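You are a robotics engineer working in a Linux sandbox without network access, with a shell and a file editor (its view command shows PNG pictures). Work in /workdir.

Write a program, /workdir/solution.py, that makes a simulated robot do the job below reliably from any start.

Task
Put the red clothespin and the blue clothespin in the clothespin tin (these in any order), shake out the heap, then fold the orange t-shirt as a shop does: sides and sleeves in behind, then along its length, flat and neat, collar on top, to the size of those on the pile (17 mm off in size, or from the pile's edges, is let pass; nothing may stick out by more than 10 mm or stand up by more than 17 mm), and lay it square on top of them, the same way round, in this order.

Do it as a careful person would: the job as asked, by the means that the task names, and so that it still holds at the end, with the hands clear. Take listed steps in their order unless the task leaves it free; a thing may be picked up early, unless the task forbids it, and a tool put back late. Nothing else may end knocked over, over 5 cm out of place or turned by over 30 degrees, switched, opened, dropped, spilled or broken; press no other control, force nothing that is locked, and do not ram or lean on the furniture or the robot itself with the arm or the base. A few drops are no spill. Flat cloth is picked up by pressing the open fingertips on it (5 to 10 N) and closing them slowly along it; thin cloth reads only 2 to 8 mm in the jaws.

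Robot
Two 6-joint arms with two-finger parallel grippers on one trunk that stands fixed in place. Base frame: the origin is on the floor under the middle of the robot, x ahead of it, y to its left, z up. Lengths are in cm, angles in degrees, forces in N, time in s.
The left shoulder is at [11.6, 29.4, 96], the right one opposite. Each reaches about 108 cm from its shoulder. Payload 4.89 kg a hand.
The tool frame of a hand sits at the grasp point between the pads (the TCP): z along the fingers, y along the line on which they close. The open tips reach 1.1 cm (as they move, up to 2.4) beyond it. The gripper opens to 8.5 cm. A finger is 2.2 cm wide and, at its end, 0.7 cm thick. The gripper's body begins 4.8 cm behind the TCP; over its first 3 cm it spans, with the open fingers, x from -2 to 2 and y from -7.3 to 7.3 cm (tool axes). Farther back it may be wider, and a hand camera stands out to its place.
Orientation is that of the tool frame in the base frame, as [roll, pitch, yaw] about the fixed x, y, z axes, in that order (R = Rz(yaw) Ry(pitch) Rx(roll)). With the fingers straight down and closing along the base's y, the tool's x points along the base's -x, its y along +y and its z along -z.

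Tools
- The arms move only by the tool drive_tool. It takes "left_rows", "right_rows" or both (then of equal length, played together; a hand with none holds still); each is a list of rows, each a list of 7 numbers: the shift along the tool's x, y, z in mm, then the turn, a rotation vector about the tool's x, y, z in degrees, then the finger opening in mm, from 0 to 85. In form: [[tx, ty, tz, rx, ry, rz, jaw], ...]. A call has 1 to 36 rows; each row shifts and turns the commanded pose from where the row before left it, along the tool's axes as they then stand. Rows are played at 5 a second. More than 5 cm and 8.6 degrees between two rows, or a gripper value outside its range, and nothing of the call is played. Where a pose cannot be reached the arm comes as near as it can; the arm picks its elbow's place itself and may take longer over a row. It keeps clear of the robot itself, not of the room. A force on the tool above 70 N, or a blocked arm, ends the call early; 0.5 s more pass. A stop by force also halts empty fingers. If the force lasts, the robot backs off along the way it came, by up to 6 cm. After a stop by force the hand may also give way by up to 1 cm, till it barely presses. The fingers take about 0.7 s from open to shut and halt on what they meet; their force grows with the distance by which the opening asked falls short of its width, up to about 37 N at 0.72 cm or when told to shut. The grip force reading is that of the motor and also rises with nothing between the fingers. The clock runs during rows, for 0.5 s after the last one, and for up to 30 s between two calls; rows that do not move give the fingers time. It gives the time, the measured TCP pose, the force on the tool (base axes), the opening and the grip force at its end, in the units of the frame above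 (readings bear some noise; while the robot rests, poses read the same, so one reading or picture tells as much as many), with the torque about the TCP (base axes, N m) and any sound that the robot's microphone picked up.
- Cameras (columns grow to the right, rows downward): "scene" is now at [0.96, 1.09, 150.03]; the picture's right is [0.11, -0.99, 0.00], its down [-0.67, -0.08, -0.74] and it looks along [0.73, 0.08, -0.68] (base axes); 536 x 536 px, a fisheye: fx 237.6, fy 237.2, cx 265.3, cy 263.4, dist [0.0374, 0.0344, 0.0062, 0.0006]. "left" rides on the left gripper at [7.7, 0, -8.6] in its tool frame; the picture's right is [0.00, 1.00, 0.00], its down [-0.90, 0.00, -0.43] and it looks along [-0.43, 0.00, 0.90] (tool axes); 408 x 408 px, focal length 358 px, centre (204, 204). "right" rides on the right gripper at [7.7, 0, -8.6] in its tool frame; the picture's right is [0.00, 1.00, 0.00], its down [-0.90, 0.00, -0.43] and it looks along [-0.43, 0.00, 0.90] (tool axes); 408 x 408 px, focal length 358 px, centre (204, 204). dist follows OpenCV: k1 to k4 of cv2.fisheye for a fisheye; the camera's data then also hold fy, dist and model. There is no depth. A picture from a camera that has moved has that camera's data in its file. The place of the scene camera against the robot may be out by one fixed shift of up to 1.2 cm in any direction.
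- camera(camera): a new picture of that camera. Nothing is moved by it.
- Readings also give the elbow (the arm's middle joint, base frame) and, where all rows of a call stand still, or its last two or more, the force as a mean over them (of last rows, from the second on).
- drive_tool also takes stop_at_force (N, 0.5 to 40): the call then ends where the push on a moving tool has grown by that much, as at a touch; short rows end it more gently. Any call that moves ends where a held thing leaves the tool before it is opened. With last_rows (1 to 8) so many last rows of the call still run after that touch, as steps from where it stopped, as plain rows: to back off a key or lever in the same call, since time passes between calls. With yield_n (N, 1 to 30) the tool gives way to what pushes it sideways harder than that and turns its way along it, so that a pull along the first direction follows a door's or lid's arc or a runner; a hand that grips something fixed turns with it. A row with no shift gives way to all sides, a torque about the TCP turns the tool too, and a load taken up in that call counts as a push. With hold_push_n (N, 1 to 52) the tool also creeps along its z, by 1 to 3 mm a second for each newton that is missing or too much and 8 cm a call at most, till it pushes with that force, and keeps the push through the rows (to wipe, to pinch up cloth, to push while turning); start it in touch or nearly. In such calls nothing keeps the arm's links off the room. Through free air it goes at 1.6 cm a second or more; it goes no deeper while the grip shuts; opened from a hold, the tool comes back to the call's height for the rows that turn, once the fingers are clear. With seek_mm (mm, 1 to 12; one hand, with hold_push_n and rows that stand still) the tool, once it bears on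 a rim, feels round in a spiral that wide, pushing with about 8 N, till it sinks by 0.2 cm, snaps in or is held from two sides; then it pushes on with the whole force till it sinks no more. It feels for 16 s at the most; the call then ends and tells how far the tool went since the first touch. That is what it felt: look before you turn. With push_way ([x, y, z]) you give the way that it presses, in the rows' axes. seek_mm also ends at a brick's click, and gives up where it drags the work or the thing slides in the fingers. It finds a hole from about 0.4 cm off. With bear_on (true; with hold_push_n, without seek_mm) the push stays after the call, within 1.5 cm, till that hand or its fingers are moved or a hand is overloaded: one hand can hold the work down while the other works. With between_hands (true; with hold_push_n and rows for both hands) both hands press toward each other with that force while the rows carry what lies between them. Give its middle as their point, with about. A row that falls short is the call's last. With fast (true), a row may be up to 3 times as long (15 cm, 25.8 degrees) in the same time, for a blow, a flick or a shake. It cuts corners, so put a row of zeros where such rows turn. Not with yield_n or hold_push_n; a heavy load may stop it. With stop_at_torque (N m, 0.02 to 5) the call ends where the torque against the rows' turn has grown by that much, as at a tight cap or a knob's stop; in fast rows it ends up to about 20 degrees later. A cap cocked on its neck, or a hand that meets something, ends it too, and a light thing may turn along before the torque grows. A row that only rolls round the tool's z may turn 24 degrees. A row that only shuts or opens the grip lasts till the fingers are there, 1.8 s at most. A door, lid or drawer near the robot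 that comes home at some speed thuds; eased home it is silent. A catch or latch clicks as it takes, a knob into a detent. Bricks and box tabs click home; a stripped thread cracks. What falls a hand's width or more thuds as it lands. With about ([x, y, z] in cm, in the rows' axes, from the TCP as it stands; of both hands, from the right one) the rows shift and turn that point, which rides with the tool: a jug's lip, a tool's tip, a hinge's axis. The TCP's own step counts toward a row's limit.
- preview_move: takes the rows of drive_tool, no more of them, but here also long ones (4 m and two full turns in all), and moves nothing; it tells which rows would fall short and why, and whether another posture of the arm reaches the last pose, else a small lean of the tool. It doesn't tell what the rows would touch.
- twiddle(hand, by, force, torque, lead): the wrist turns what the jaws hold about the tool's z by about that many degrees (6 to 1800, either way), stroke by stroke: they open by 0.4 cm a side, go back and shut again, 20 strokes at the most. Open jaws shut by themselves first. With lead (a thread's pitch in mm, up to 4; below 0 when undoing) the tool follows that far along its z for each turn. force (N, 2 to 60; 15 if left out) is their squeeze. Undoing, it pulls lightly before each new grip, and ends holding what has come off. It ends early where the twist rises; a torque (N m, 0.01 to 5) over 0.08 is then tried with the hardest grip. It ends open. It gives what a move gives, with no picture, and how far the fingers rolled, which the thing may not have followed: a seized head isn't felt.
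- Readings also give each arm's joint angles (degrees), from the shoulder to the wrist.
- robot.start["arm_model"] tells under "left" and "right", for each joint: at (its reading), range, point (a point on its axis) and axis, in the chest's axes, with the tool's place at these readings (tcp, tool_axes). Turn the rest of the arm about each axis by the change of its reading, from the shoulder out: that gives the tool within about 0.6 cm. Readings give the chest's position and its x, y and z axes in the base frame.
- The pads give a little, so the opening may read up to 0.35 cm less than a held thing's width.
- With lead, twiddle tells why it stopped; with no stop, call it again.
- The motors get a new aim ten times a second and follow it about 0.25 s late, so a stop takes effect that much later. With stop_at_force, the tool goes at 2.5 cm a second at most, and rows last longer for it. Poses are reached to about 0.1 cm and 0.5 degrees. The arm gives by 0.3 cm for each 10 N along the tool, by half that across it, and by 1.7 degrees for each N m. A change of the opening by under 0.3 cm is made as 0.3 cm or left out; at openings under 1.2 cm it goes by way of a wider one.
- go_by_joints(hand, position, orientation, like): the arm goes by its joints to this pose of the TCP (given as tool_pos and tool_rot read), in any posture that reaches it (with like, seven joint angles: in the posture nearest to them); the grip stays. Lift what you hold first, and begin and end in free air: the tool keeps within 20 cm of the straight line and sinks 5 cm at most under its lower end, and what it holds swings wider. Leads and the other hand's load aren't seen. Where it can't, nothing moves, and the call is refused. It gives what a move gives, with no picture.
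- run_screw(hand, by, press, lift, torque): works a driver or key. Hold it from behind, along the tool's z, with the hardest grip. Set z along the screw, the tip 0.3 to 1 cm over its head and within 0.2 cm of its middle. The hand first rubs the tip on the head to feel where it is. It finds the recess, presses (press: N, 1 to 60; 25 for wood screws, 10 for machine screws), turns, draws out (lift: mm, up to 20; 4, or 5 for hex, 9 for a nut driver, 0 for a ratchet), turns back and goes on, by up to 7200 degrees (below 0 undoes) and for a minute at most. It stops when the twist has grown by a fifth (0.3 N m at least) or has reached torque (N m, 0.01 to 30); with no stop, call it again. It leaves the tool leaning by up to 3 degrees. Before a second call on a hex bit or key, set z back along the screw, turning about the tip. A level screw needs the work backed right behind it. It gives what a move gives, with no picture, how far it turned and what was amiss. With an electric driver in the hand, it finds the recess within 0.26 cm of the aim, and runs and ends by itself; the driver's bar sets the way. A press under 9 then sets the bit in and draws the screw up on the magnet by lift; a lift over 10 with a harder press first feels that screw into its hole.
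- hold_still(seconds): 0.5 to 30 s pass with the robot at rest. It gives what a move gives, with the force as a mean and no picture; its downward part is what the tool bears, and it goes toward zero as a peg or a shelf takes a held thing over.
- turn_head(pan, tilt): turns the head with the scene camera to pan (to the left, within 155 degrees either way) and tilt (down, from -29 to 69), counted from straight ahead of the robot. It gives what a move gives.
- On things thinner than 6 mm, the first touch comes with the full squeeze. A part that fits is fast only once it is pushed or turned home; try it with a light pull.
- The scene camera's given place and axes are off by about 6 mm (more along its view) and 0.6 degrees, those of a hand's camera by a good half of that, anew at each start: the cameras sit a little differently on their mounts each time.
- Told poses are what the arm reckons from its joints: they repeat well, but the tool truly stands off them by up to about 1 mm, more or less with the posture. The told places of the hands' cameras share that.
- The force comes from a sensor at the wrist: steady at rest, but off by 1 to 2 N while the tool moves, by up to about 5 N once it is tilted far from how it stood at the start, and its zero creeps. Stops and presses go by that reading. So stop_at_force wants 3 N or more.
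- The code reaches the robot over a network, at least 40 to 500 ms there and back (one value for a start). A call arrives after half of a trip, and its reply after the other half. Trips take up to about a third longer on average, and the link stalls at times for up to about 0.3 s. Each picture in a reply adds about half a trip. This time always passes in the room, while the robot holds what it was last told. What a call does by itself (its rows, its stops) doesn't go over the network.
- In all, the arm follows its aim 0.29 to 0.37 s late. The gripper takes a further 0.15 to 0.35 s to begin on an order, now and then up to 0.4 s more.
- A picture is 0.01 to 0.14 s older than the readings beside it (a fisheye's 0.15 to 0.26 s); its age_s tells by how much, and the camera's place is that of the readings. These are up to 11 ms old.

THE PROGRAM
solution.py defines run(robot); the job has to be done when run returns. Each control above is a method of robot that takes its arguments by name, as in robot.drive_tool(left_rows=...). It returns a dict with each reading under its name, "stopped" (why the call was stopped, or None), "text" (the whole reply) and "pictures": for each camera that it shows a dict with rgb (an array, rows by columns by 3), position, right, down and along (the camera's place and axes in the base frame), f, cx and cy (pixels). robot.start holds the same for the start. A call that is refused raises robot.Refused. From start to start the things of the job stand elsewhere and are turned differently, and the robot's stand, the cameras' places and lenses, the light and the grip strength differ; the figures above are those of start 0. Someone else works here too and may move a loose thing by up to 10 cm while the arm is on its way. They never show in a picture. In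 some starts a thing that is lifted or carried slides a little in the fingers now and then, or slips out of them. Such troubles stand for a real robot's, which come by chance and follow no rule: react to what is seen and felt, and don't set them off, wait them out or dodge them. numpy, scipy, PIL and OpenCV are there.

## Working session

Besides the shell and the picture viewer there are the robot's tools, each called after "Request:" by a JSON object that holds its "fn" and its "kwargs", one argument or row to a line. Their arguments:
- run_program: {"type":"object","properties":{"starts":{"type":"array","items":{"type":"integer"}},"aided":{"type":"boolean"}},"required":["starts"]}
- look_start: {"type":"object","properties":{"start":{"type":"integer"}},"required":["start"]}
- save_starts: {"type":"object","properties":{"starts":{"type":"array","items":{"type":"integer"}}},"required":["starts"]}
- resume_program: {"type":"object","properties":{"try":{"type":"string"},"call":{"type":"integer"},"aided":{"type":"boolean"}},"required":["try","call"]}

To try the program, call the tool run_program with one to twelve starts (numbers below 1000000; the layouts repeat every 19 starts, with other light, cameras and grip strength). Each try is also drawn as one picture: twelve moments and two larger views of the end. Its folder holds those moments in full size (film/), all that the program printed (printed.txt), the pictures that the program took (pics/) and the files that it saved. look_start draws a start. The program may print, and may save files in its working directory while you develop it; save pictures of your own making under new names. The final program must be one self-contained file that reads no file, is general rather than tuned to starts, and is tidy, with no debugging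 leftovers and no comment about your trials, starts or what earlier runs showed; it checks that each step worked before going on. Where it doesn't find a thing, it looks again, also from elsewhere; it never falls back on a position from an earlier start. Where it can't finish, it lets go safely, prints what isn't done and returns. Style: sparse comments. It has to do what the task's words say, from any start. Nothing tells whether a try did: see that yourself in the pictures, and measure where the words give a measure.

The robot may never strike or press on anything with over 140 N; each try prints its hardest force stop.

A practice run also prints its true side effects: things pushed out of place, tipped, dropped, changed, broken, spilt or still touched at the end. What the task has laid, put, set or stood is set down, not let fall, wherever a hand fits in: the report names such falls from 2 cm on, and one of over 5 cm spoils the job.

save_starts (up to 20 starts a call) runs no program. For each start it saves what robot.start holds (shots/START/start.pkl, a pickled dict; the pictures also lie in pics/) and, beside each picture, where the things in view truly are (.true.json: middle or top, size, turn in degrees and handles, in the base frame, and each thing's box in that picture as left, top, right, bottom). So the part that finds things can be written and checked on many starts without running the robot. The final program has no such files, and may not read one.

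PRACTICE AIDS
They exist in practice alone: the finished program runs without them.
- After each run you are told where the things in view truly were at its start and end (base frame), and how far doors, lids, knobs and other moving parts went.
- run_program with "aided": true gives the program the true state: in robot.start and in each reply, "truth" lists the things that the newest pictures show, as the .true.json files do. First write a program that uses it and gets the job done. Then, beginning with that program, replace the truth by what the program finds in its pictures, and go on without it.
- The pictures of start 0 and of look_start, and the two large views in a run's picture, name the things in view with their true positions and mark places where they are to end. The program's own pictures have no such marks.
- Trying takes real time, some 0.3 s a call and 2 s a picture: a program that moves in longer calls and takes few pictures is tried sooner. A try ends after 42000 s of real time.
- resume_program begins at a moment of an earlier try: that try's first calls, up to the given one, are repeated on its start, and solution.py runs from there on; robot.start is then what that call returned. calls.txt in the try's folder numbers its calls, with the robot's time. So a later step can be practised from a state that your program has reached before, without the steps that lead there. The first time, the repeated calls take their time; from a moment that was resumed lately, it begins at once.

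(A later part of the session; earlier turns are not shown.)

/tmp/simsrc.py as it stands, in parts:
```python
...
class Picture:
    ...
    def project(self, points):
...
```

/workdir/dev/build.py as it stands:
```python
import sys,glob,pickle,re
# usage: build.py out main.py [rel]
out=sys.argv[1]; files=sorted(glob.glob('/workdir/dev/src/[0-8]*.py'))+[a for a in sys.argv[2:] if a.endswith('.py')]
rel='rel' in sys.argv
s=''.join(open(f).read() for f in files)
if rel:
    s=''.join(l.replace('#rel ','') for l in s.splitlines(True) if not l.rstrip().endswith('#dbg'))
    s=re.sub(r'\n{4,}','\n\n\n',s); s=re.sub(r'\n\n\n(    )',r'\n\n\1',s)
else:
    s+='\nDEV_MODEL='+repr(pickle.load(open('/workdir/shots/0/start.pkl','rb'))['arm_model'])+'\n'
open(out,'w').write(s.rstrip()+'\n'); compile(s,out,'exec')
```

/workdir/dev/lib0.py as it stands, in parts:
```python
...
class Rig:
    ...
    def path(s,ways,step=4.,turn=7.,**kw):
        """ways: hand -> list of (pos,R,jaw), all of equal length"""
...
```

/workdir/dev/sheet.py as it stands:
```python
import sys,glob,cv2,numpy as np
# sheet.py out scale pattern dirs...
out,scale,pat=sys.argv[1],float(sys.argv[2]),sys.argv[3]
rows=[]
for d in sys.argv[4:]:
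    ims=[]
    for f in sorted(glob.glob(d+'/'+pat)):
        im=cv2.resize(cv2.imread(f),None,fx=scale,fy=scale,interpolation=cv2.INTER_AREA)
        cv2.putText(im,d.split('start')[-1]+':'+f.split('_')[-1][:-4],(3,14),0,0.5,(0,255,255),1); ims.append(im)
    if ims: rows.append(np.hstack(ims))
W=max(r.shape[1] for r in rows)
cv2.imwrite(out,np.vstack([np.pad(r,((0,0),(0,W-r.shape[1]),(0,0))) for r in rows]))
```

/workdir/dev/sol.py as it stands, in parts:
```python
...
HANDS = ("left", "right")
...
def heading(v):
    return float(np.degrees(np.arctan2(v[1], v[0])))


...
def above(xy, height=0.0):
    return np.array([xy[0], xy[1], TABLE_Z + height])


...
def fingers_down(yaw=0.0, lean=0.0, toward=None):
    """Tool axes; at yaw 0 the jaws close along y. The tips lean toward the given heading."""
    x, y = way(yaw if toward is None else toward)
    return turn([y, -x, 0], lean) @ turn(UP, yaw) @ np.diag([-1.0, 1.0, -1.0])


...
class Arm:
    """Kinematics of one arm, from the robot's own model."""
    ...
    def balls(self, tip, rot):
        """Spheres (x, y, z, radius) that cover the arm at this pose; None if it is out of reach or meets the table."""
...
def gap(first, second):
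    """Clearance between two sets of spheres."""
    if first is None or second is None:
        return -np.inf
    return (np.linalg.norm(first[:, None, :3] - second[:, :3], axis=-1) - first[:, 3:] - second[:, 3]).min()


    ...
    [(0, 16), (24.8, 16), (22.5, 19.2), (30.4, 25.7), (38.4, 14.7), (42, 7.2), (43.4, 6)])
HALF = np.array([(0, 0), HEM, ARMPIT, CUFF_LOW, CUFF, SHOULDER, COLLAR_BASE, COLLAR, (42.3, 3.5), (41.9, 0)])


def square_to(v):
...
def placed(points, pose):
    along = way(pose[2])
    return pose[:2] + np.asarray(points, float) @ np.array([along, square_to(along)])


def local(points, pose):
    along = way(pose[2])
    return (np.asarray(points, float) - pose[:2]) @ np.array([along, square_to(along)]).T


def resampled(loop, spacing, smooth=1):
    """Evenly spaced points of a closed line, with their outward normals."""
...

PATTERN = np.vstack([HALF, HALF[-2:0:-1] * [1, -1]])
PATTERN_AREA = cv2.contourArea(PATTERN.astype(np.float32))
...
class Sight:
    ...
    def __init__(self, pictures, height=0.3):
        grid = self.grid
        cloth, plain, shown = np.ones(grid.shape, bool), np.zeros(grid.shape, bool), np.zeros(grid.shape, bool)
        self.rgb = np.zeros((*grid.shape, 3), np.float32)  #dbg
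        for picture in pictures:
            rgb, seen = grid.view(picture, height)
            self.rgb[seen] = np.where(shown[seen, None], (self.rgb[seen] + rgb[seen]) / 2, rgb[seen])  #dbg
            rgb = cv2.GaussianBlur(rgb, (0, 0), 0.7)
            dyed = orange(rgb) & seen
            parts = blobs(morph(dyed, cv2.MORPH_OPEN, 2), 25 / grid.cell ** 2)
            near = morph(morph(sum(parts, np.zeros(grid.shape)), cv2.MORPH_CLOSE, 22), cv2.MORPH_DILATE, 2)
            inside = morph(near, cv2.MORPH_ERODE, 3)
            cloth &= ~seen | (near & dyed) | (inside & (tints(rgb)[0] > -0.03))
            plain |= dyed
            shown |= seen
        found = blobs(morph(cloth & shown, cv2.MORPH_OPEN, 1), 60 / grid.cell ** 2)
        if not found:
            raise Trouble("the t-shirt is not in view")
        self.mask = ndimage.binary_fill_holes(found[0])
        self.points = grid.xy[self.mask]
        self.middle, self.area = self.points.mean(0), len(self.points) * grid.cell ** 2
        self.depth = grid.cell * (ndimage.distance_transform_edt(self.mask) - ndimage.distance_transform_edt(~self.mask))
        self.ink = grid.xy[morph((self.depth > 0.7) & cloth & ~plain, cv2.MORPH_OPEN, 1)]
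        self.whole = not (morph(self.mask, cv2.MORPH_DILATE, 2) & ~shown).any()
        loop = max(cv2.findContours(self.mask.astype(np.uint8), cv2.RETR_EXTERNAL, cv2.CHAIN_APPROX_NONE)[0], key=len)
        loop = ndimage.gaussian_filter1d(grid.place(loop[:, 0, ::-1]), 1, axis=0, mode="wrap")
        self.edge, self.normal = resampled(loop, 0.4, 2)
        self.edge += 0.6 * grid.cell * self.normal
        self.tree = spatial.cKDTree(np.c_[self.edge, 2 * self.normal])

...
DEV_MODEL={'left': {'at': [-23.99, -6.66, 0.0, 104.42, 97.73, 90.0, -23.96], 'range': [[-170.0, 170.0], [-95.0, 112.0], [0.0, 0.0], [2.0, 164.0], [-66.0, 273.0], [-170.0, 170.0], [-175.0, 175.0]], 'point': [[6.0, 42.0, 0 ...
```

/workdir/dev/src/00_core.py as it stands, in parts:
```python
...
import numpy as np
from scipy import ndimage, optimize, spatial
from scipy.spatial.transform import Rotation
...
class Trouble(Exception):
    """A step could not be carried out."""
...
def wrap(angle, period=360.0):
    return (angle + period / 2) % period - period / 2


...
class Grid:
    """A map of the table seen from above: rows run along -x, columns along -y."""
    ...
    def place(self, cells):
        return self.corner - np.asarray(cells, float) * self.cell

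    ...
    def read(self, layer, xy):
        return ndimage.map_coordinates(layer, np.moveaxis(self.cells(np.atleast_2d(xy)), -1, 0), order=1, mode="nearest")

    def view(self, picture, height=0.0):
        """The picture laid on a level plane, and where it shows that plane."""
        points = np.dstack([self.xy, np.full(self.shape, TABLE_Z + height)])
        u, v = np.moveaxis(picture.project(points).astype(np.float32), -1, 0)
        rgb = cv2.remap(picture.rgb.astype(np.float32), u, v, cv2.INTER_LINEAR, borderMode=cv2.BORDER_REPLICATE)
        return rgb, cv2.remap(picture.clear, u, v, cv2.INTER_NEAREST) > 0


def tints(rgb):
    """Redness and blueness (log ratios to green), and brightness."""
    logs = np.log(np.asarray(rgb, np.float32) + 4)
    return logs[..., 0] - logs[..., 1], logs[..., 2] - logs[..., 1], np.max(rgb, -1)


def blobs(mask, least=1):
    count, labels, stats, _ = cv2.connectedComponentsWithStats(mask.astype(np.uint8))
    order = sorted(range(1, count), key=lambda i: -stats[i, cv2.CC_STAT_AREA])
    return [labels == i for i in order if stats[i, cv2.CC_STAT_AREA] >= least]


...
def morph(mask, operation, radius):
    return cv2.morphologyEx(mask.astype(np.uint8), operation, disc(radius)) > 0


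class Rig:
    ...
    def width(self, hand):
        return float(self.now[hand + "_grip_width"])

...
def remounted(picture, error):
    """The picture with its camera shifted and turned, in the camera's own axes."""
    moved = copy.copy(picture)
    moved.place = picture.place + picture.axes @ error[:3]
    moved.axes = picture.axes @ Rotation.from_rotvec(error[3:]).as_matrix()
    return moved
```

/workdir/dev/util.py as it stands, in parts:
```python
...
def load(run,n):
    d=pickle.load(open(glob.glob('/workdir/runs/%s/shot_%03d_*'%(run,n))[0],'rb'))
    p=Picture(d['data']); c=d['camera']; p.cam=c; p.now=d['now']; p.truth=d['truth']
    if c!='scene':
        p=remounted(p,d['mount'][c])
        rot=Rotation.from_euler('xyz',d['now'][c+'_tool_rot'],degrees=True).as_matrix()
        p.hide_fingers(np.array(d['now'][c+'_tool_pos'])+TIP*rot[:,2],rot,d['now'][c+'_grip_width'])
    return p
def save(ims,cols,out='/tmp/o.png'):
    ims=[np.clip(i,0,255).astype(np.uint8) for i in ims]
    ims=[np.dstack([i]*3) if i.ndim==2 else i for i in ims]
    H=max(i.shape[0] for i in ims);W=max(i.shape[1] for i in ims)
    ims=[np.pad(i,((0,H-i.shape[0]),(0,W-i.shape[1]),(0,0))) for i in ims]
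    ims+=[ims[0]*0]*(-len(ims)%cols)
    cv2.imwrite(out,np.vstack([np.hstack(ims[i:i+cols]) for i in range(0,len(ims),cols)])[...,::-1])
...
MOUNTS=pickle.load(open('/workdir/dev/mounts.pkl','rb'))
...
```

```bash
cd /workdir; cat dev/cloth.py; ls runs/005_start3 runs/005_start3/film; python3 -c "
import json;print(json.dumps(json.load(open('shots/0/pics/000_scene.true.json')))[:3000])" 2>/dev/null || ls shots/0 shots/0/pics
```

```text
import numpy as np,cv2
from scipy.spatial import Delaunay
from jit import jit
HALF=[(0,0),(16,0),(16,24.8),(19.2,22.5),(25.7,30.4),(20.5,34.8),(14.7,38.4),(7.2,42.0),(6.0,43.4),(3.5,42.3),(0,41.9)]
OUT=np.array(HALF[1:]+[(-x,y) for x,y in HALF[-2:0:-1]],float)
EZ=(0.,0.,1.,0.); ZERO=(0.,0.,0.,0.)
def mesh(h=1.4):
    B=[]
    for a,b in zip(OUT,np.roll(OUT,-1,0)):
        n=max(1,round(np.linalg.norm(b-a)/h)); B+=[a+(b-a)*i/n for i in range(n)]
    C=OUT.astype(np.float32); rng=np.random.default_rng(0)
    I=[(x+(j%2)*h/2,y) for j,y in enumerate(np.arange(0,45,h*.866)) for x in np.arange(-28,28,h)]
    I=[p+rng.normal(0,.1,2) for p in np.array(I) if cv2.pointPolygonTest(C,tuple(p),True)>.65*h]
    P=np.array(B+I); T=Delaunay(P).simplices
    cr=lambda a,b:a[...,0]*b[...,1]-a[...,1]*b[...,0]
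    T=np.array([t for t in T if cv2.pointPolygonTest(C,tuple(P[t].mean(0)),True)>.05])
    flip=cr(P[T[:,1]]-P[T[:,0]],P[T[:,2]]-P[T[:,0]])<0; T[flip]=T[flip][:,::-1]
    ed={}
    for t in T:
        for k in range(3): ed.setdefault(tuple(sorted((t[k],t[(k+1)%3]))),[]).append(t[(k+2)%3])
    E=np.array(list(ed)); E=E[rng.permutation(len(E))]; Q=np.array([[*e,*o] for e,o in ed.items() if len(o)==2]); Q=Q[rng.permutation(len(Q))]
    bd=np.array([len(ed[tuple(e)])==1 for e in E])
    cot=lambda a,b:(a*b).sum(1)/np.abs(cr(a,b))
    x0,x1,x2,x3=[P[Q[:,i]] for i in range(4)]; e0=x1-x0
    c1,c2,c3,c4=cot(e0,x2-x0),cot(e0,x3-x0),cot(-e0,x2-x1),cot(-e0,x3-x1)
    K=np.stack([c3+c4,c1+c2,-c1-c3,-c2-c4],1)/np.sqrt((np.abs(cr(e0,x2-x0))+np.abs(cr(e0,x3-x0)))/2)[:,None]
    return P,T,E,bd,Q,K,cv2.contourArea(C)/len(P)
@jit
def broad(x,n,T,nt,E,ne,bd,uv,head,nxt,C,cap,reach):
    for i in range(32768): head[i]=-1
    for i in range(n):
        p=x[i]*0.5
        k=(int(X(p))&31)+32*(int(Y(p))&31)+1024*(int(Z(p))&31)
        nxt[i]=head[k]
        head[k]=i
    m=0
    for t in range(nt):
        a=x[T[3*t]]
        b=x[T[3*t+1]]
        c=x[T[3*t+2]]
        lo=(min(a,min(b,c))-reach)*0.5
        hi=(max(a,max(b,c))+reach)*0.5
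        g=(a+b+c)*0.33333
        r=sqrt(max(dot(a-g,a-g),max(dot(b-g,b-g),dot(c-g,c-g))))+reach*0.6
        u=(uv[T[3*t]]+uv[T[3*t+1]]+uv[T[3*t+2]])*0.33333
        nr=cross(b-a,c-a)
        nr=nr/sqrt(dot(nr,nr)+1e-9)
        for ix in range(int(X(lo)),int(X(hi))+1):
            for iy in range(int(Y(lo)),int(Y(hi))+1):
                for iz in range(int(Z(lo)),int(Z(hi))+1):
                    i=head[(ix&31)+32*(iy&31)+1024*(iz&31)]
                    while i>=0:
                        d=x[i]-g
                        if dot(d,d)<r*r and abs(dot(d,nr))<reach and dot(uv[i]-u,uv[i]-u)>3.3 and m<cap:
                            C[5*m]=i
                            C[5*m+1]=T[3*t]
                            C[5*m+2]=T[3*t+1]
                            C[5*m+3]=T[3*t+2]
                            C[5*m+4]=0
                            m+=1
                        i=nxt[i]
    for e in range(ne):
        if bd[e]==1:
            g=(x[E[2*e]]+x[E[2*e+1]])
            u=(uv[E[2*e]]+uv[E[2*e+1]])
            for f in range(ne):
                d=x[E[2*f]]+x[E[2*f+1]]-g
                if dot(d,d)<6.0:
                    d=uv[E[2*f]]+uv[E[2*f+1]]-u
                    if dot(d,d)>18.0 and m<cap:
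                        C[5*m]=E[2*e]
                        C[5*m+1]=E[2*e+1]
                        C[5*m+2]=E[2*f]
                        C[5*m+3]=E[2*f+1]
                        C[5*m+4]=1
                        m+=1
    return m
@jit
def narrow(x,C,m,A,Wt,N,lim):
    k=0
    for j in range(m):
        p=x[C[5*j]]
        a=x[C[5*j+1]]
        b=x[C[5*j+2]]
        c=x[C[5*j+3]]
        if C[5*j+4]==0:
            e=b-a
            f=c-a
            d=p-a
        else:
            e=p-a
            f=c-b
            d=p-b
        ee=dot(e,e)
        ef=dot(e,f)
        ff=dot(f,f)
        de=dot(d,e)
        df=dot(d,f)
        q=1.0/(ee*ff-ef*ef+1e-6)
        s=(ff*de-ef*df)*q
        t=(ee*df-ef*de)*q
        if s<-0.12 or t<-0.12 or s>1.1 or t>1.1: continue
        s=max(s,0.0)
        t=max(t,0.0)
        if C[5*j+4]==0:
            if s+t>1.12: continue
            q=1.0/max(s+t,1.0)
            s=s*q
            t=t*q
            w=vec(1.0,s+t-1.0,-s)
        else:
            w=vec(1.0-s,s,t-1.0)
        d=d-e*s-f*t
        q=sqrt(dot(d,d)+1e-12)
        if q<lim:
            A[k]=5*j
            Wt[k]=w
            N[k]=d/q
            k+=1
    return k
@jit
def sub(x,xp,v,w,n,E,L,ne,Q,K,KS,nq,C,A,Wt,N,m,box,nb,steps,g,damp,th,mu,mut,ks):
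    for it in range(steps):
        for i in range(n):
            xp[i]=x[i]
            if w[i]>0.0: v[i]=v[i]*damp-EZ*g
            x[i]+=v[i]
        for e in range(nq):
            i=Q[4*e]
            j=Q[4*e+1]
            k=Q[4*e+2]
            l=Q[4*e+3]
            c=K[e]
            d=((x[i]+v[i]*30.0)*X(c)+(x[j]+v[j]*30.0)*Y(c)+(x[k]+v[k]*30.0)*Z(c)+(x[l]+v[l]*30.0)*W(c))*KS[e]
            x[i]-=d*X(c)*w[i]
            x[j]-=d*Y(c)*w[j]
            x[k]-=d*Z(c)*w[k]
            x[l]-=d*W(c)*w[l]
        for e in range(ne):
            i=E[2*e]
            j=E[2*e+1]
            a=x[i]
            b=x[j]
            d=a-b
            q=1.0-L[e]/sqrt(dot(d,d)+1e-9)
            d=d*(max(q*ks,q*0.012)+min(q+0.2,0.0)*0.2)*0.5
            x[i]=a-d*w[i]
            x[j]=b+d*w[j]
        for e in range(m):
            o=A[e]
            i=C[o]
            j=C[o+1]
            k=C[o+2]
            l=C[o+3]
            c=Wt[e]
            c3=0.0-X(c)-Y(c)-Z(c)
            d=x[i]*X(c)+x[j]*Y(c)+x[k]*Z(c)+x[l]*c3
            nr=N[e]
            pen=min(th-dot(d,nr),0.03)
            if pen>0.0:
                d=d-(xp[i]*X(c)+xp[j]*Y(c)+xp[k]*Z(c)+xp[l]*c3)
                d=d-nr*dot(d,nr)
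                d=(nr*pen-d*min(1.0,mu*pen/sqrt(dot(d,d)+1e-16)))/(X(c*c)*w[i]+Y(c*c)*w[j]+Z(c*c)*w[k]+c3*c3*w[l]+0.2)
                x[i]+=d*X(c)*w[i]
                x[j]+=d*Y(c)*w[j]
                x[k]+=d*Z(c)*w[k]
                x[l]+=d*c3*w[l]
        for k in range(nb):
            c=box[4*k]
            ex=box[4*k+1]
            ey=box[4*k+2]
            hs=box[4*k+3]
            for i in range(n):
                d=x[i]-c
                if Z(d)<0.0 and w[i]>0.0:
                    a=dot(d,ex)
                    b=dot(d,ey)
                    nr=ex*(a-max(min(a,X(hs)),-X(hs)))+ey*(b-max(min(b,Y(hs)),-Y(hs)))+EZ*max(Z(d)+Z(hs),0.0)
                    q=sqrt(dot(nr,nr)+1e-12)
                    pen=Z(hs)-q
                    if pen>0.0:
                        nr=nr/q
                        d=x[i]-xp[i]
                        d=d-nr*dot(d,nr)
                        x[i]+=nr*pen-d*min(1.0,mut*pen/sqrt(dot(d,d)+1e-16))
        for i in range(n): v[i]=x[i]-xp[i]
    return 0
f4=lambda a:np.ascontiguousarray(np.pad(np.asarray(a,np.float32),((0,0),(0,4-np.shape(a)[1]))))
i4=lambda a:np.ascontiguousarray(a,np.int32)
O=np.array([80.,5,74])
class Cloth:
    dt=1/1600
    def __init__(s,bend=1.5,mu=.5,mut=.8):
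        s.uv,T,E,bd,Q,K,area=mesh(); s.T,s.E,s.bd,s.Q,s.K=i4(T),i4(E),i4(bd),i4(Q),f4(K); s.n=len(s.uv)
        s.uv4=f4(s.uv); s.x=f4(s.uv); s.xp=s.x.copy(); s.v=0*s.x; s.w=np.ones(s.n,np.float32)
        s.L=np.linalg.norm(s.uv[E[:,0]]-s.uv[E[:,1]],axis=1).astype(np.float32)
        k=981*bend**3*s.dt**2/area; s.KS=(k/(1+k*31*(K**2).sum(1))).astype(np.float32)
        s.cap=60000; s.head=np.zeros(32768,np.int32); s.nxt=np.zeros(s.n,np.int32); s.C=np.zeros(5*s.cap,np.int32); s.A=np.zeros(s.cap,np.int32); s.Wt=np.zeros((s.cap,4),np.float32); s.N=s.Wt.copy()
        s.mu,s.mut,s.th=mu,mut,.3; s.boxes([])
    def boxes(s,extra):
        B=[]
        for c,yaw,hx,hy,r in [((93,0,74),0,35,60,1.5)]+extra:
            a=np.radians(yaw); B+=[np.array(c)+[0,0,.15]-O,(np.cos(a),np.sin(a),0),(-np.sin(a),np.cos(a),0),(hx-r+.3,hy-r+.3,r)]
        s.box=f4(B)
    @property
    def pos(s): return s.x[:,:3]+O
    def set(s,P): s.x[:,:3]=P-O; s.v[:]=0
    def step(s,idx=(),target=None):
        """0.01 s; held vertices go to target"""
        s.w[:]=1
        if len(idx): s.w[idx]=0; s.v[idx,:3]=(target-O-s.x[idx,:3])/16
        m=broad(s.x,s.n,s.T,len(s.T),s.E,len(s.E),s.bd,s.uv4,s.head,s.nxt,s.C,s.cap,.85)
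        for _ in range(8):
            k=narrow(s.x,s.C,m,s.A,s.Wt,s.N,s.th+.12)
            sub(s.x,s.xp,s.v,s.w,s.n,s.E,s.L,len(s.E),s.Q,s.K,s.KS,len(s.Q),s.C,s.A,s.Wt,s.N,k,s.box,len(s.box)//4,2,981*s.dt**2,1-3.*s.dt,s.th,s.mu,s.mut,.9)
if __name__=='__main__':
    import time
    c=Cloth(); print(c.n,len(c.E)); c.set(np.c_[c.uv[:,1]+60,c.uv[:,0],np.full(c.n,74.3)])
    i=np.where(np.linalg.norm(c.uv-(15,1),axis=1)<2)[0]; p=c.pos[i]; t=time.time()
    for k in range(400): c.step(i,p+np.array([10,0,60])*min(1,k/300))
    print(time.time()-t,c.pos.min(0),c.pos.max(0)); t=time.time()
    for k in range(300): c.step(i,p+np.array([10,0,60-k/300*55]))
    for k in range(100): c.step()
    print(time.time()-t,c.pos.min(0),c.pos.max(0),np.abs(c.v).max()/c.dt)
runs/005_start3:
calls.txt
film
film.png
log.txt
pics
printed.txt
shot_000_left.pkl
shot_001_right.pkl
shot_002_scene.pkl
shot_003_left.pkl
shot_004_right.pkl
shot_005_scene.pkl
shot_006_left.pkl
shot_007_right.pkl
shot_008_scene.pkl
shot_009_scene.pkl
shot_010_left.pkl
shot_011_right.pkl
shot_012_scene.pkl
shot_013_scene.pkl
shot_014_left.pkl
shot_015_right.pkl
shot_016_scene.pkl
shot_017_scene.pkl
shot_018_left.pkl
shot_019_right.pkl
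shot_020_left.pkl
shot_021_right.pkl
shot_022_scene.pkl
solution.py
top_002.png
top_005.png
top_008.png
top_012.png
top_016.png
top_020.png

runs/005_start3/film:
00_0s.png
01_15s.png
02_25s.png
03_60s.png
04_75s.png
05_82s.png
06_96s.png
07_104s.png
08_116s.png
09_138s.png
10_148s.png
11_151s.png
{"time_s": 0.0, "things": [{"name": "red clothespin", "centre": [65.4, 40.5, 74.7], "size": [7.4, 1.8, 1.5], "yaw": -92.0, "tilt": 0, "foot_top_z": [74.0, 75.5], "box": [183, 282, 199, 288]}, {"name": "clothespin tin inside", "top": [86.6, 44.8, 74.4], "size": [7.2, 7.2], "yaw": -106.0}, {"name": "blue clothespin", "centre": [74.4, 38.4, 74.7], "size": [7.4, 1.8, 1.5], "yaw": -90.0, "tilt": 0, "foot_top_z": [74.0, 75.5], "box": [193, 268, 209, 274]}, {"name": "orange t-shirt", "centre": [85.5, 0.4, 76.8], "corners": [[82.0, -11.1, 75.2], [96.3, 3.4, 75.1], [85.2, 13.0, 74.7], [76.2, -3.2, 77.8]], "top_z": 81.3, "own_corners": [[86.4, -6.1, 74.2], [93.2, 0.1, 74.2], [94.5, 3.9, 74.1], [79.8, -7.0, 74.1]], "lies_open": 0.2, "neck": [83.4, 10.4, 74.2], "box": [259, 242, 309, 275]}]}
```

View /workdir/start0/pics/000_scene.png

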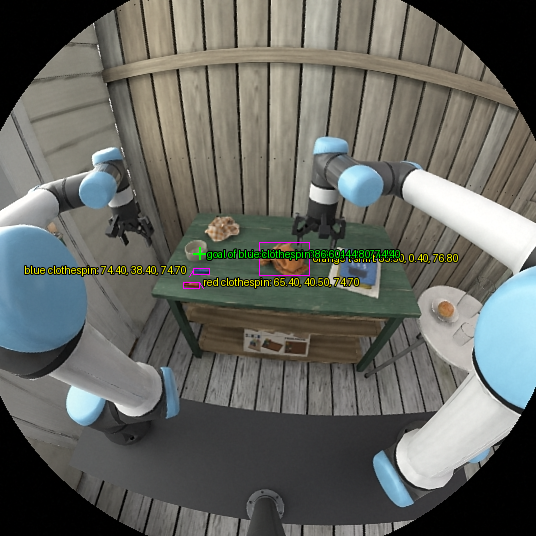

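```bash
cd /workdir; python3 dev/sheet.py /tmp/a.png 0.5 'top_*.png' runs/005_start3 runs/005_start4 runs/005_start7 runs/005_start8 runs/005_start11 runs/005_start2; python3 -c "
import sys;sys.path.insert(0,'dev')
from util import *
ims=[]
for r in (1,2,3,5):
    for n in (8,10): 
        try: ims.append(load('004_start%d'%r,n).rgb)
        except Exception as e: print(e)
save(ims,4,'/tmp/b.png')"; python3 -c "
import cv2;print(cv2.imread('/tmp/a.png').shape)"
```

```text
(1140, 1560, 3)
```

View /tmp/a.png

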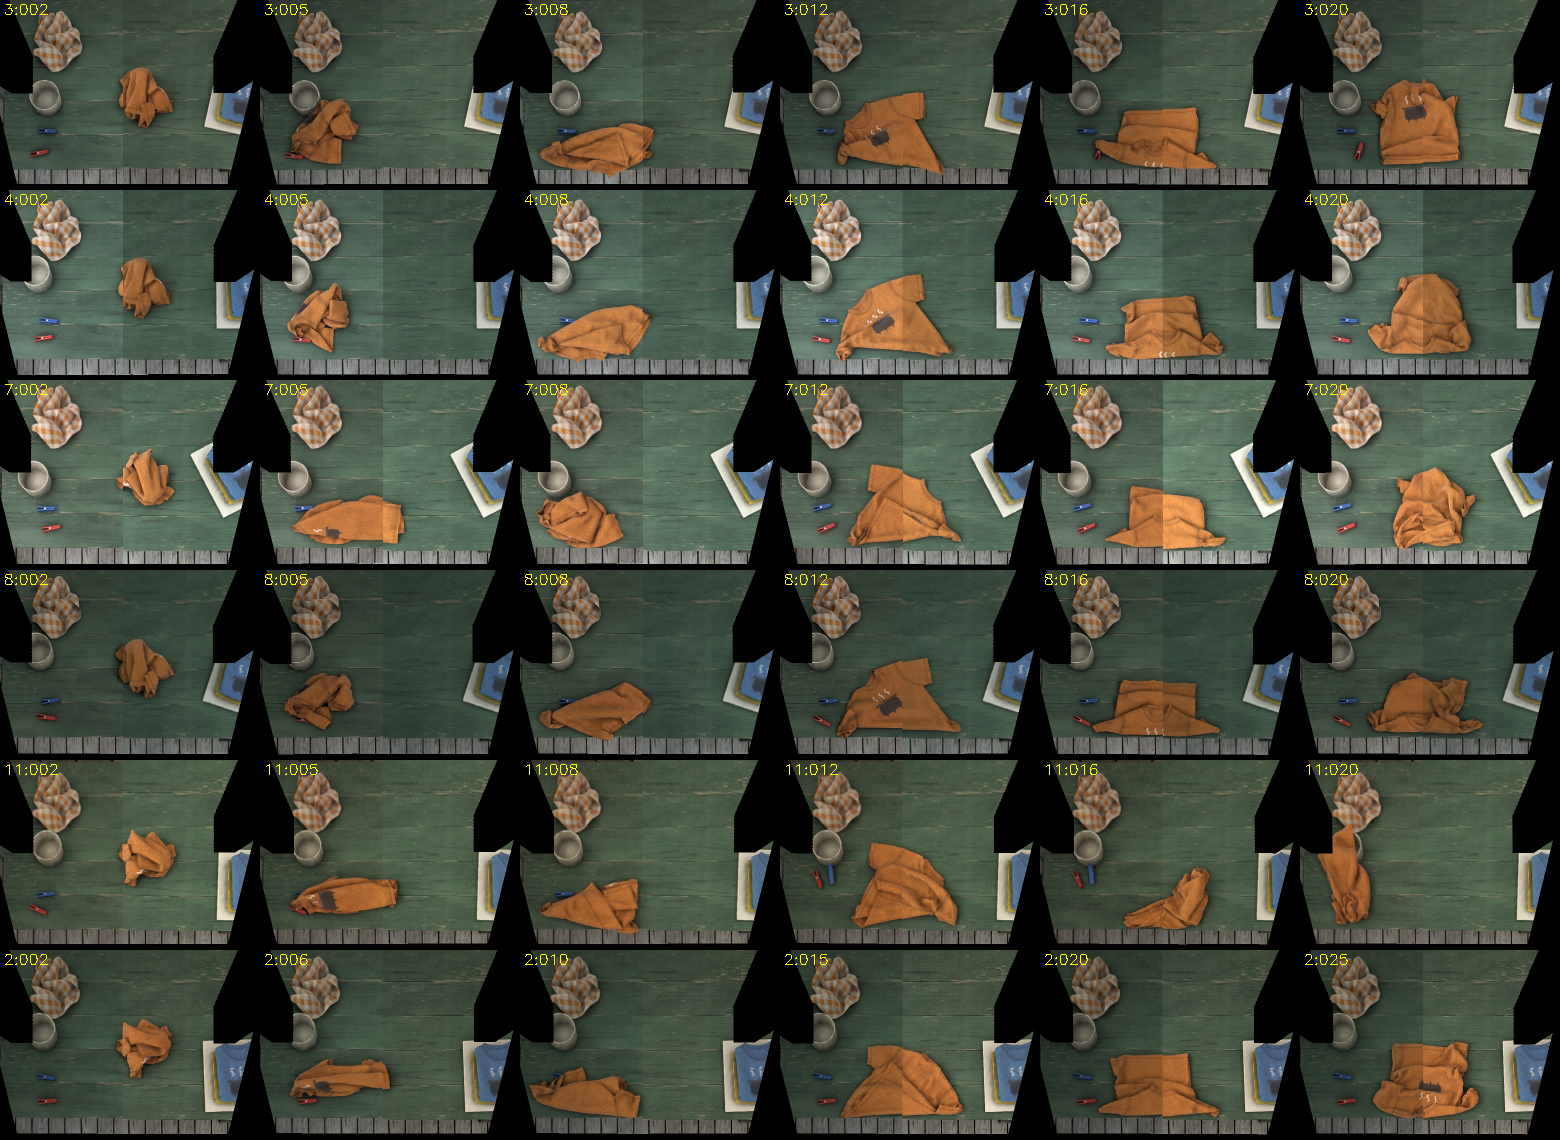

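View /tmp/b.png

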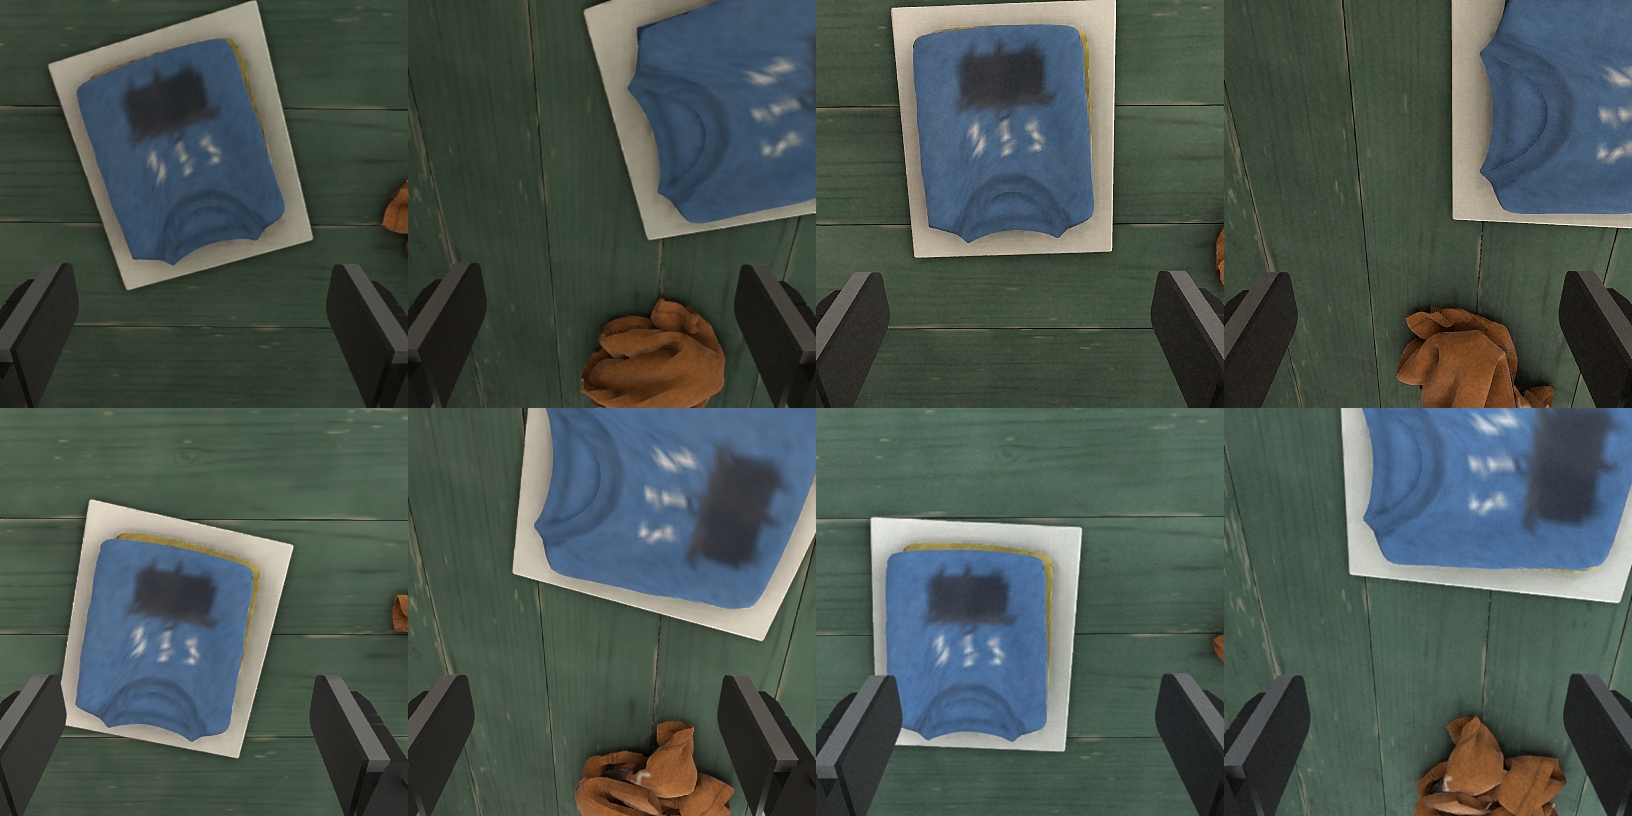

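```bash
cd /workdir; python3 dev/build.py dev/sol.py; cat > /tmp/f1.py <<'E'
import sys;sys.path.insert(0,'/workdir/dev')
from util import *
A={h:Arm(DEV_MODEL[h],np.array([0,0,96.])) for h in HANDS}
def lean_rot(yaw,vec):
    return fingers_down(yaw,np.linalg.norm(vec),heading(vec))
def opts(h,xy,yaws):
    out=[]
    for yaw in yaws:
        for lx in (-30,-15,0,15,30,45):
            for ly in (-30,-15,0,15,30):
                b=A[h].balls(above(xy,2),lean_rot(yaw,(lx,ly)))
                if b is not None: out.append((yaw,lx,ly,b))
    return out
for cx in (70,76,82):
  for y in (-9,10,22,30):
    for nm,sg in (('Lfar',1),('Lnear',-1)):
        L=opts('left',(cx+8*sg,y),(-90,0));R=opts('right',(cx-8*sg,y),(90,0))
        best=None
        for a,b in sorted(itertools.product(L,R),key=lambda p:np.hypot(*p[0][1:3])**2+np.hypot(*p[1][1:3])**2):
            g=gap(a[3],b[3])
            if g>4: best=(a[:3],b[:3],round(g,1));break
        print(cx,y,nm,best)
E
python3 /tmp/f1.py
```

```text
70 -9 Lfar ((-90, 0, 0), (90, 15, 0), np.float64(5.0))
70 -9 Lnear ((-90, 0, 0), (90, -15, 0), np.float64(5.4))
70 10 Lfar ((-90, -15, 0), (90, 0, 0), np.float64(5.3))
70 10 Lnear ((-90, 15, 0), (90, 0, 0), np.float64(5.1))
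70 22 Lfar ((-90, -15, 0), (90, 0, 0), np.float64(5.3))
70 22 Lnear ((-90, 0, 0), (90, 0, 30), np.float64(4.1))
70 30 Lfar ((-90, -15, 0), (90, 0, 0), np.float64(5.3))
70 30 Lnear ((0, 0, 0), (90, 15, 30), np.float64(4.2))
76 -9 Lfar ((-90, 0, -15), (90, 0, 15), np.float64(4.1))
76 -9 Lnear ((-90, 0, 0), (90, -15, 0), np.float64(5.3))
76 10 Lfar ((-90, -15, 0), (90, 0, 0), np.float64(5.3))
76 10 Lnear ((-90, 0, -15), (90, 0, 15), np.float64(4.1))
76 22 Lfar ((-90, -15, 0), (90, 0, 0), np.float64(5.3))
76 22 Lnear ((-90, 15, -15), (90, 15, 15), np.float64(4.6))
76 30 Lfar ((-90, -15, 0), (90, 0, 15), np.float64(5.6))
76 30 Lnear ((-90, 15, -15), (90, 30, 30), np.float64(4.2))
82 -9 Lfar ((-90, 15, -15), (90, 15, 15), np.float64(4.5))
82 -9 Lnear ((-90, 0, -15), (90, 0, 15), np.float64(4.1))
82 10 Lfar ((-90, 0, -15), (90, 0, 15), np.float64(4.1))
82 10 Lnear ((-90, 15, -15), (90, 15, 15), np.float64(4.6))
82 22 Lfar ((-90, 0, -15), (90, 0, 15), np.float64(4.1))
82 22 Lnear ((-90, 15, -15), (90, 30, 30), np.float64(4.2))
82 30 Lfar ((-90, 0, 0), (90, 15, 15), np.float64(4.5))
82 30 Lnear None
```

```bash
cd /workdir; cat >> dev/src/20_sight.py <<'E'


def extent(edge, angle):
    """The rectangle round an outline: its pose (middle of the near end, heading), length and width."""
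    points = local(edge, np.array([0, 0, angle]))
    low, high = points.min(0), points.max(0)
    return np.r_[placed((low[0], (low[1] + high[1]) / 2), np.array([0, 0, angle])), angle], *(high - low)


def side_line(edge, pose, side, start, end):
    """Slope and offset of the straight line along one side of an outline, in the pose's axes."""
    along, across = local(edge, pose).T
    chosen = (along > start) & (along < end) & (side * across > 3)
    if chosen.sum() < 8:
        raise Trouble("the cloth has no straight side")
    return stats.siegelslopes(across[chosen], along[chosen])[:2]


def squared(edge, angle):
    """The rectangle round a folded shirt that runs with its two sides."""
    pose, length, _ = extent(edge, angle)
    slope = np.mean([side_line(edge, pose, side, 0.12 * length, 0.8 * length)[0] for side in (1, -1)])
    return extent(edge, angle + np.degrees(np.arctan(slope)))


def find_pile(picture):
    """The top shirt of the pile: its pose (middle of the fold, heading to the collar), length and width, or None."""
    grid = Grid()
    rgb, seen = grid.view(picture, PILE_HEIGHT - 0.9)
    red, blue, _ = tints(cv2.GaussianBlur(rgb, (0, 0), 0.7))
    found = blobs(morph((blue - red > 0.42) & (blue > 0.05) & seen, cv2.MORPH_CLOSE, 2), 150 / grid.cell ** 2)
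    if not found or (morph(found[0], cv2.MORPH_DILATE, 2) & ~seen).any():
        return None
    edge = outline_of(ndimage.binary_fill_holes(found[0]), grid)[0]
    _, sides, angle = cv2.minAreaRect(edge.astype(np.float32))
    ends = [squared(edge, wrap(angle + 90 * (sides[0] < sides[1]) + half)) for half in (0, 180)]

    def notch(end):
        along, across = local(edge, end[0]).T
        return end[1] - along[np.abs(across) < 1.5].max()

    return max(ends, key=notch)
E
python3 - <<'E'
import re
p='/workdir/dev/src/20_sight.py'; s=open(p).read()
s=s.replace('''        loop = max(cv2.findContours(self.mask.astype(np.uint8), cv2.RETR_EXTERNAL, cv2.CHAIN_APPROX_NONE)[0], key=len)
        loop = ndimage.gaussian_filter1d(grid.place(loop[:, 0, ::-1]), 1, axis=0, mode="wrap")
        self.edge, self.normal = resampled(loop, 0.4, 2)
        self.edge += 0.6 * grid.cell * self.normal
''','''        self.edge, self.normal = outline_of(self.mask, grid)
''')
s=s.replace('''PATTERN = np.vstack''','''def outline_of(mask, grid):
    loop = max(cv2.findContours(mask.astype(np.uint8), cv2.RETR_EXTERNAL, cv2.CHAIN_APPROX_NONE)[0], key=len)
    edge, normal = resampled(ndimage.gaussian_filter1d(grid.place(loop[:, 0, ::-1]), 1, axis=0, mode="wrap"), 0.4, 2)
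    return edge + 0.5 * grid.cell * normal, normal


PATTERN = np.vstack''')
s=s.replace('''(42.3, 3.5), (41.9, 0)])
''','''(42.3, 3.5), (41.9, 0)])
PILE_HEIGHT = 5.0
''')
open(p,'w').write(s)
p='/workdir/dev/src/00_core.py'; s=open(p).read()
s=s.replace('import ndimage, optimize, spatial','import ndimage, optimize, spatial, stats'); open(p,'w').write(s)
E
python3 dev/build.py dev/sol.py; cat > /tmp/p1.py <<'E'
import sys;sys.path.insert(0,'/workdir/dev')
from util import *
ims=[]
for r in range(12):
    p=load('004_start%d'%r,14 if r==0 else 8); q=remounted(p,MOUNTS[r]['right'])
    f=find_pile(q)
    if r==0: print(p.truth)
    t=[(k,v.get('centre',v.get('top')),v.get('yaw')) for k,v in p.truth.items() if 'blue' in k or 'pile' in k]
    if f is None: print(r,None,t); continue
    print(r,placed((f[1]/2,0),f[0]).round(1),f[0][2].round(1),round(f[1],1),round(f[2],1),t)
E
python3 /tmp/p1.py; grep -h "GRAB\| w 0\.[1-9]" runs/005_start3/log.txt | awk '{print $2,$3,$4,$(NF-1)}' | uniq | head -0; grep -h "shot" runs/005_start3/log.txt | head -14
```

```text
{'red clothespin': {'name': 'red clothespin', 'centre': [65.4, 40.5, 74.7], 'size': [7.4, 1.8, 1.5], 'yaw': -92.0, 'tilt': 0, 'foot_top_z': [74.0, 75.5]}, 'blue clothespin': {'name': 'blue clothespin', 'centre': [74.4, 38.4, 74.7], 'size': [7.4, 1.8, 1.5], 'yaw': -90.0, 'tilt': 0, 'foot_top_z': [74.0, 75.5]}, 'orange t-shirt': {'name': 'orange t-shirt', 'centre': [85.5, 0.4, 76.8], 'corners': [[82.0, -11.1, 75.2], [96.3, 3.4, 75.1], [85.2, 13.0, 74.7], [76.2, -3.2, 77.8]], 'top_z': 81.3, 'own_corners': [[86.4, -6.1, 74.2], [93.2, 0.1, 74.2], [94.5, 3.9, 74.1], [79.8, -7.0, 74.1]], 'lies_open': 0.2, 'neck': [83.4, 10.4, 74.2]}, 'clothespin tin': {'name': 'clothespin tin', 'centre': [86.6, 44.8, 76.5], 'size': [11.0, 11.0,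 5.0], 'yaw': -106.0, 'tilt': 0, 'foot_top_z': [74.0, 79.0]}, 'folded blue t-shirt': {'name': 'folded blue t-shirt', 'centre': [83.2, -34.7, 77.9], 'size': [18.9, 22.9, 2.1], 'yaw': -106.0, 'tilt': 0, 'foot_top_z': [76.9, 79.0]}, 'folded yellow t-shirt': {'name': 'folded yellow t-shirt', 'centre': [83.1, -34.3, 75.8], 'size': [18.9, 22.9, 2.1], 'yaw': -108.0, 'tilt': 0, 'foot_top_z': [74.6, 77.0]}, 'laundry board': {'name': 'laundry board', 'centre': [83.1, -34.3, 74.4], 'size': [24.0, 28.0, 0.8], 'yaw': -107.0, 'tilt': 0, 'foot_top_z': [74.0, 74.8]}, 'checked napkin': {'name': 'checked napkin', 'centre': [109.6, 37.2, 76.0], 'corners': [[115.1, 28.9, 74.1], [119.5, 40.7, 76.1], [103.5, 45.7, 75.8], [98.9, 32.9, 75.8]], 'top_z': 80.1, 'own_corners': [[119.7, 38.9, 74.1], [115.1, 28.9, 74.1], [111.8, 33.9, 76.4], [103.1, 43.4, 74.1]], 'lies_open': 0.25}}
0 [ 83.1 -34.5] -14.4 21.5 17.8 [('blue clothespin', [74.4, 38.4, 74.7], -90.0), ('folded blue t-shirt', [83.2, -34.7, 77.9], -106.0)]
1 [ 78.  -35.2] 18.7 21.4 17.6 [('blue clothespin', [73.3, 38.9, 74.7], -107.0), ('folded blue t-shirt', [78.2, -35.1, 77.9], -72.0)]
2 [ 75.8 -34.5] 2.6 21.4 17.8 [('blue clothespin', [74.3, 40.0, 74.7], -98.0), ('folded blue t-shirt', [76.0, -34.6, 77.9], -87.0)]
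3 None [('blue clothespin', [73.7, 40.5, 74.7], -93.0), ('folded blue t-shirt', [86.6, -36.8, 77.9], -101.0)]
4 None [('blue clothespin', [73.6, 39.5, 74.7], -97.0), ('folded blue t-shirt', [84.6, -39.5, 77.9], -89.0)]
5 None [('blue clothespin', [71.8, 37.8, 74.7], -87.0), ('folded blue t-shirt', [87.1, -39.1, 77.9], -92.0)]
6 None [('blue clothespin', [72.0, 39.0, 74.7], -91.0), ('folded blue t-shirt', [87.2, -29.9, 77.9], -83.0)]
7 None [('blue clothespin', [73.8, 40.4, 74.7], -89.0), ('folded blue t-shirt', [89.5, -34.5, 77.9], -62.0)]
8 None [('blue clothespin', [72.8, 39.0, 74.7], -84.0), ('folded blue t-shirt', [83.1, -37.5, 77.9], -107.0)]
9 None [('blue clothespin', [74.2, 38.4, 74.7], -92.0), ('folded blue t-shirt', [79.6, -41.9, 77.9], -103.0)]
10 [ 78.2 -29.8] 13.0 21.6 18.0 [('blue clothespin', [74.8, 38.3, 74.7], -85.0), ('folded blue t-shirt', [78.5, -29.9, 77.9], -78.0)]
11 [ 76.5 -39.9] 1.5 21.4 17.6 [('blue clothespin', [72.5, 40.6, 74.7], -86.0), ('folded blue t-shirt', [76.7, -39.9, 77.9], -90.0)]
  shot 0 left ([[87.8, 8.7, 74.2], [79.0, 5.9, 74.2], [76.3, 2.9, 74.1], [94.2, 6.8, 74.1]], [83.7, -7.5, 74.2], 0.2, 81.3)
  shot 1 right ([[87.8, 8.7, 74.2], [79.0, 5.9, 74.2], [76.3, 2.9, 74.1], [94.2, 6.8, 74.1]], [83.7, -7.5, 74.2], 0.2, 81.3)
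  shot 2 scene ([[87.6, 5.7, 74.2], [78.3, 5.4, 74.2], [78.6, -0.4, 74.1], [93.5, 2.8, 74.1]], [82.4, -8.5, 86.7], 0.21, 89.5)
  shot 3 left ([[79.3, 25.4, 79.8], [70.5, 22.9, 75.7], [61.0, 28.6, 74.1], [81.5, 24.4, 79.3]], [68.9, 42.1, 75.1], 0.29, 82.2)
  shot 4 right ([[79.3, 25.4, 79.8], [70.5, 22.9, 75.7], [61.0, 28.6, 74.1], [81.5, 24.4, 79.3]], [68.9, 42.1, 75.1], 0.29, 82.2)
  shot 5 scene ([[76.5, -3.6, 95.7], [71.0, -1.7, 79.6], [64.5, 2.5, 81.3], [69.7, -3.6, 126.2]], [62.1, -6.6, 103.8], 0.14, 128.3)
  shot 6 left ([[71.4, 20.5, 79.4], [72.7, 6.4, 74.4], [63.1, 8.2, 74.4], [65.7, 48.9, 78.2]], [57.2, 27.9, 74.3], 0.41, 79.4)
  shot 7 right ([[71.4, 20.5, 79.4], [72.7, 6.4, 74.4], [63.1, 8.2, 74.4], [65.7, 48.9, 78.2]], [57.2, 27.9, 74.3], 0.41, 79.4)
  shot 8 scene ([[88.3, 14.7, 94.9], [91.2, -10.1, 108.2], [95.1, 8.4, 82.1], [90.2, 32.5, 108.0]], [94.0, 30.1, 94.1], 0.18, 112.4)
  shot 9 scene ([[88.1, 12.1, 93.9], [91.2, -12.6, 108.2], [93.4, 4.3, 81.9], [90.2, 35.1, 108.0]], [93.0, 27.5, 90.4], 0.17, 111.8)
  shot 10 left ([[72.9, 13.7, 74.1], [57.3, -5.6, 74.1], [88.4, 3.9, 74.1], [62.4, 36.0, 75.4]], [80.7, 28.8, 74.2], 0.57, 78.7)
  shot 11 right ([[72.9, 13.7, 74.1], [57.3, -5.6, 74.1], [88.4, 3.9, 74.1], [62.4, 36.0, 75.4]], [80.7, 28.8, 74.2], 0.57, 78.7)
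  shot 12 scene ([[92.8, 27.3, 88.4], [89.1, -2.2, 85.4], [92.7, -8.5, 117.5], [91.8, 32.5, 118.4]], [98.4, 12.4, 105.7], 0.23, 119.4)
  shot 13 scene ([[89.8, 25.7, 90.0], [91.3, -3.0, 87.7], [92.8, -14.1, 117.5], [92.3, 38.0, 118.3]], [92.1, 12.4, 111.0], 0.14, 120.0)
```

```bash
cd /workdir; cat > /tmp/p2.py <<'E'
import sys;sys.path.insert(0,'/workdir/dev')
from util import *
ims=[]
for r in (2,3,6):
    p=load('004_start%d'%r,14 if r==0 else 8); q=remounted(p,MOUNTS[r]['right'])
    im=cv2.resize(q.rgb,None,fx=1.3,fy=1.3)
    im[cv2.resize(q.clear,None,fx=1.3,fy=1.3)==0]//=2
    for name,z,c in (('folded blue t-shirt',78.1,(255,0,0)),('laundry board',74.8,(255,255,0))):
        t=p.truth[name]; pts=placed(np.array([(-1,-1),(1,-1),(1,1),(-1,1)])*t['size'][:2]/2,np.r_[t['centre'][:2],t['yaw']])
        cv2.polylines(im,[(q.project(np.c_[pts,[z]*4])*1.3).round().astype(np.int32)],1,c,1)
    ims.append(im)
    red,blue,_=tints(cv2.blur(q.rgb,(5,5))); u,v=q.project(np.array(p.truth['folded blue t-shirt']['centre'])+[0,6,0]).astype(int); print(red[v,u],blue[v,u],q.place)
save(ims,3)
E
python3 /tmp/p2.py
```

```text
-0.27264404 0.25886154 [ 75.47926795 -32.80125114 115.98057401]
-0.32466078 0.2752285 [ 75.26693371 -32.56857657 116.79931702]
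-0.27443695 0.29266977 [ 75.66260939 -32.63052173 116.44659383]
```

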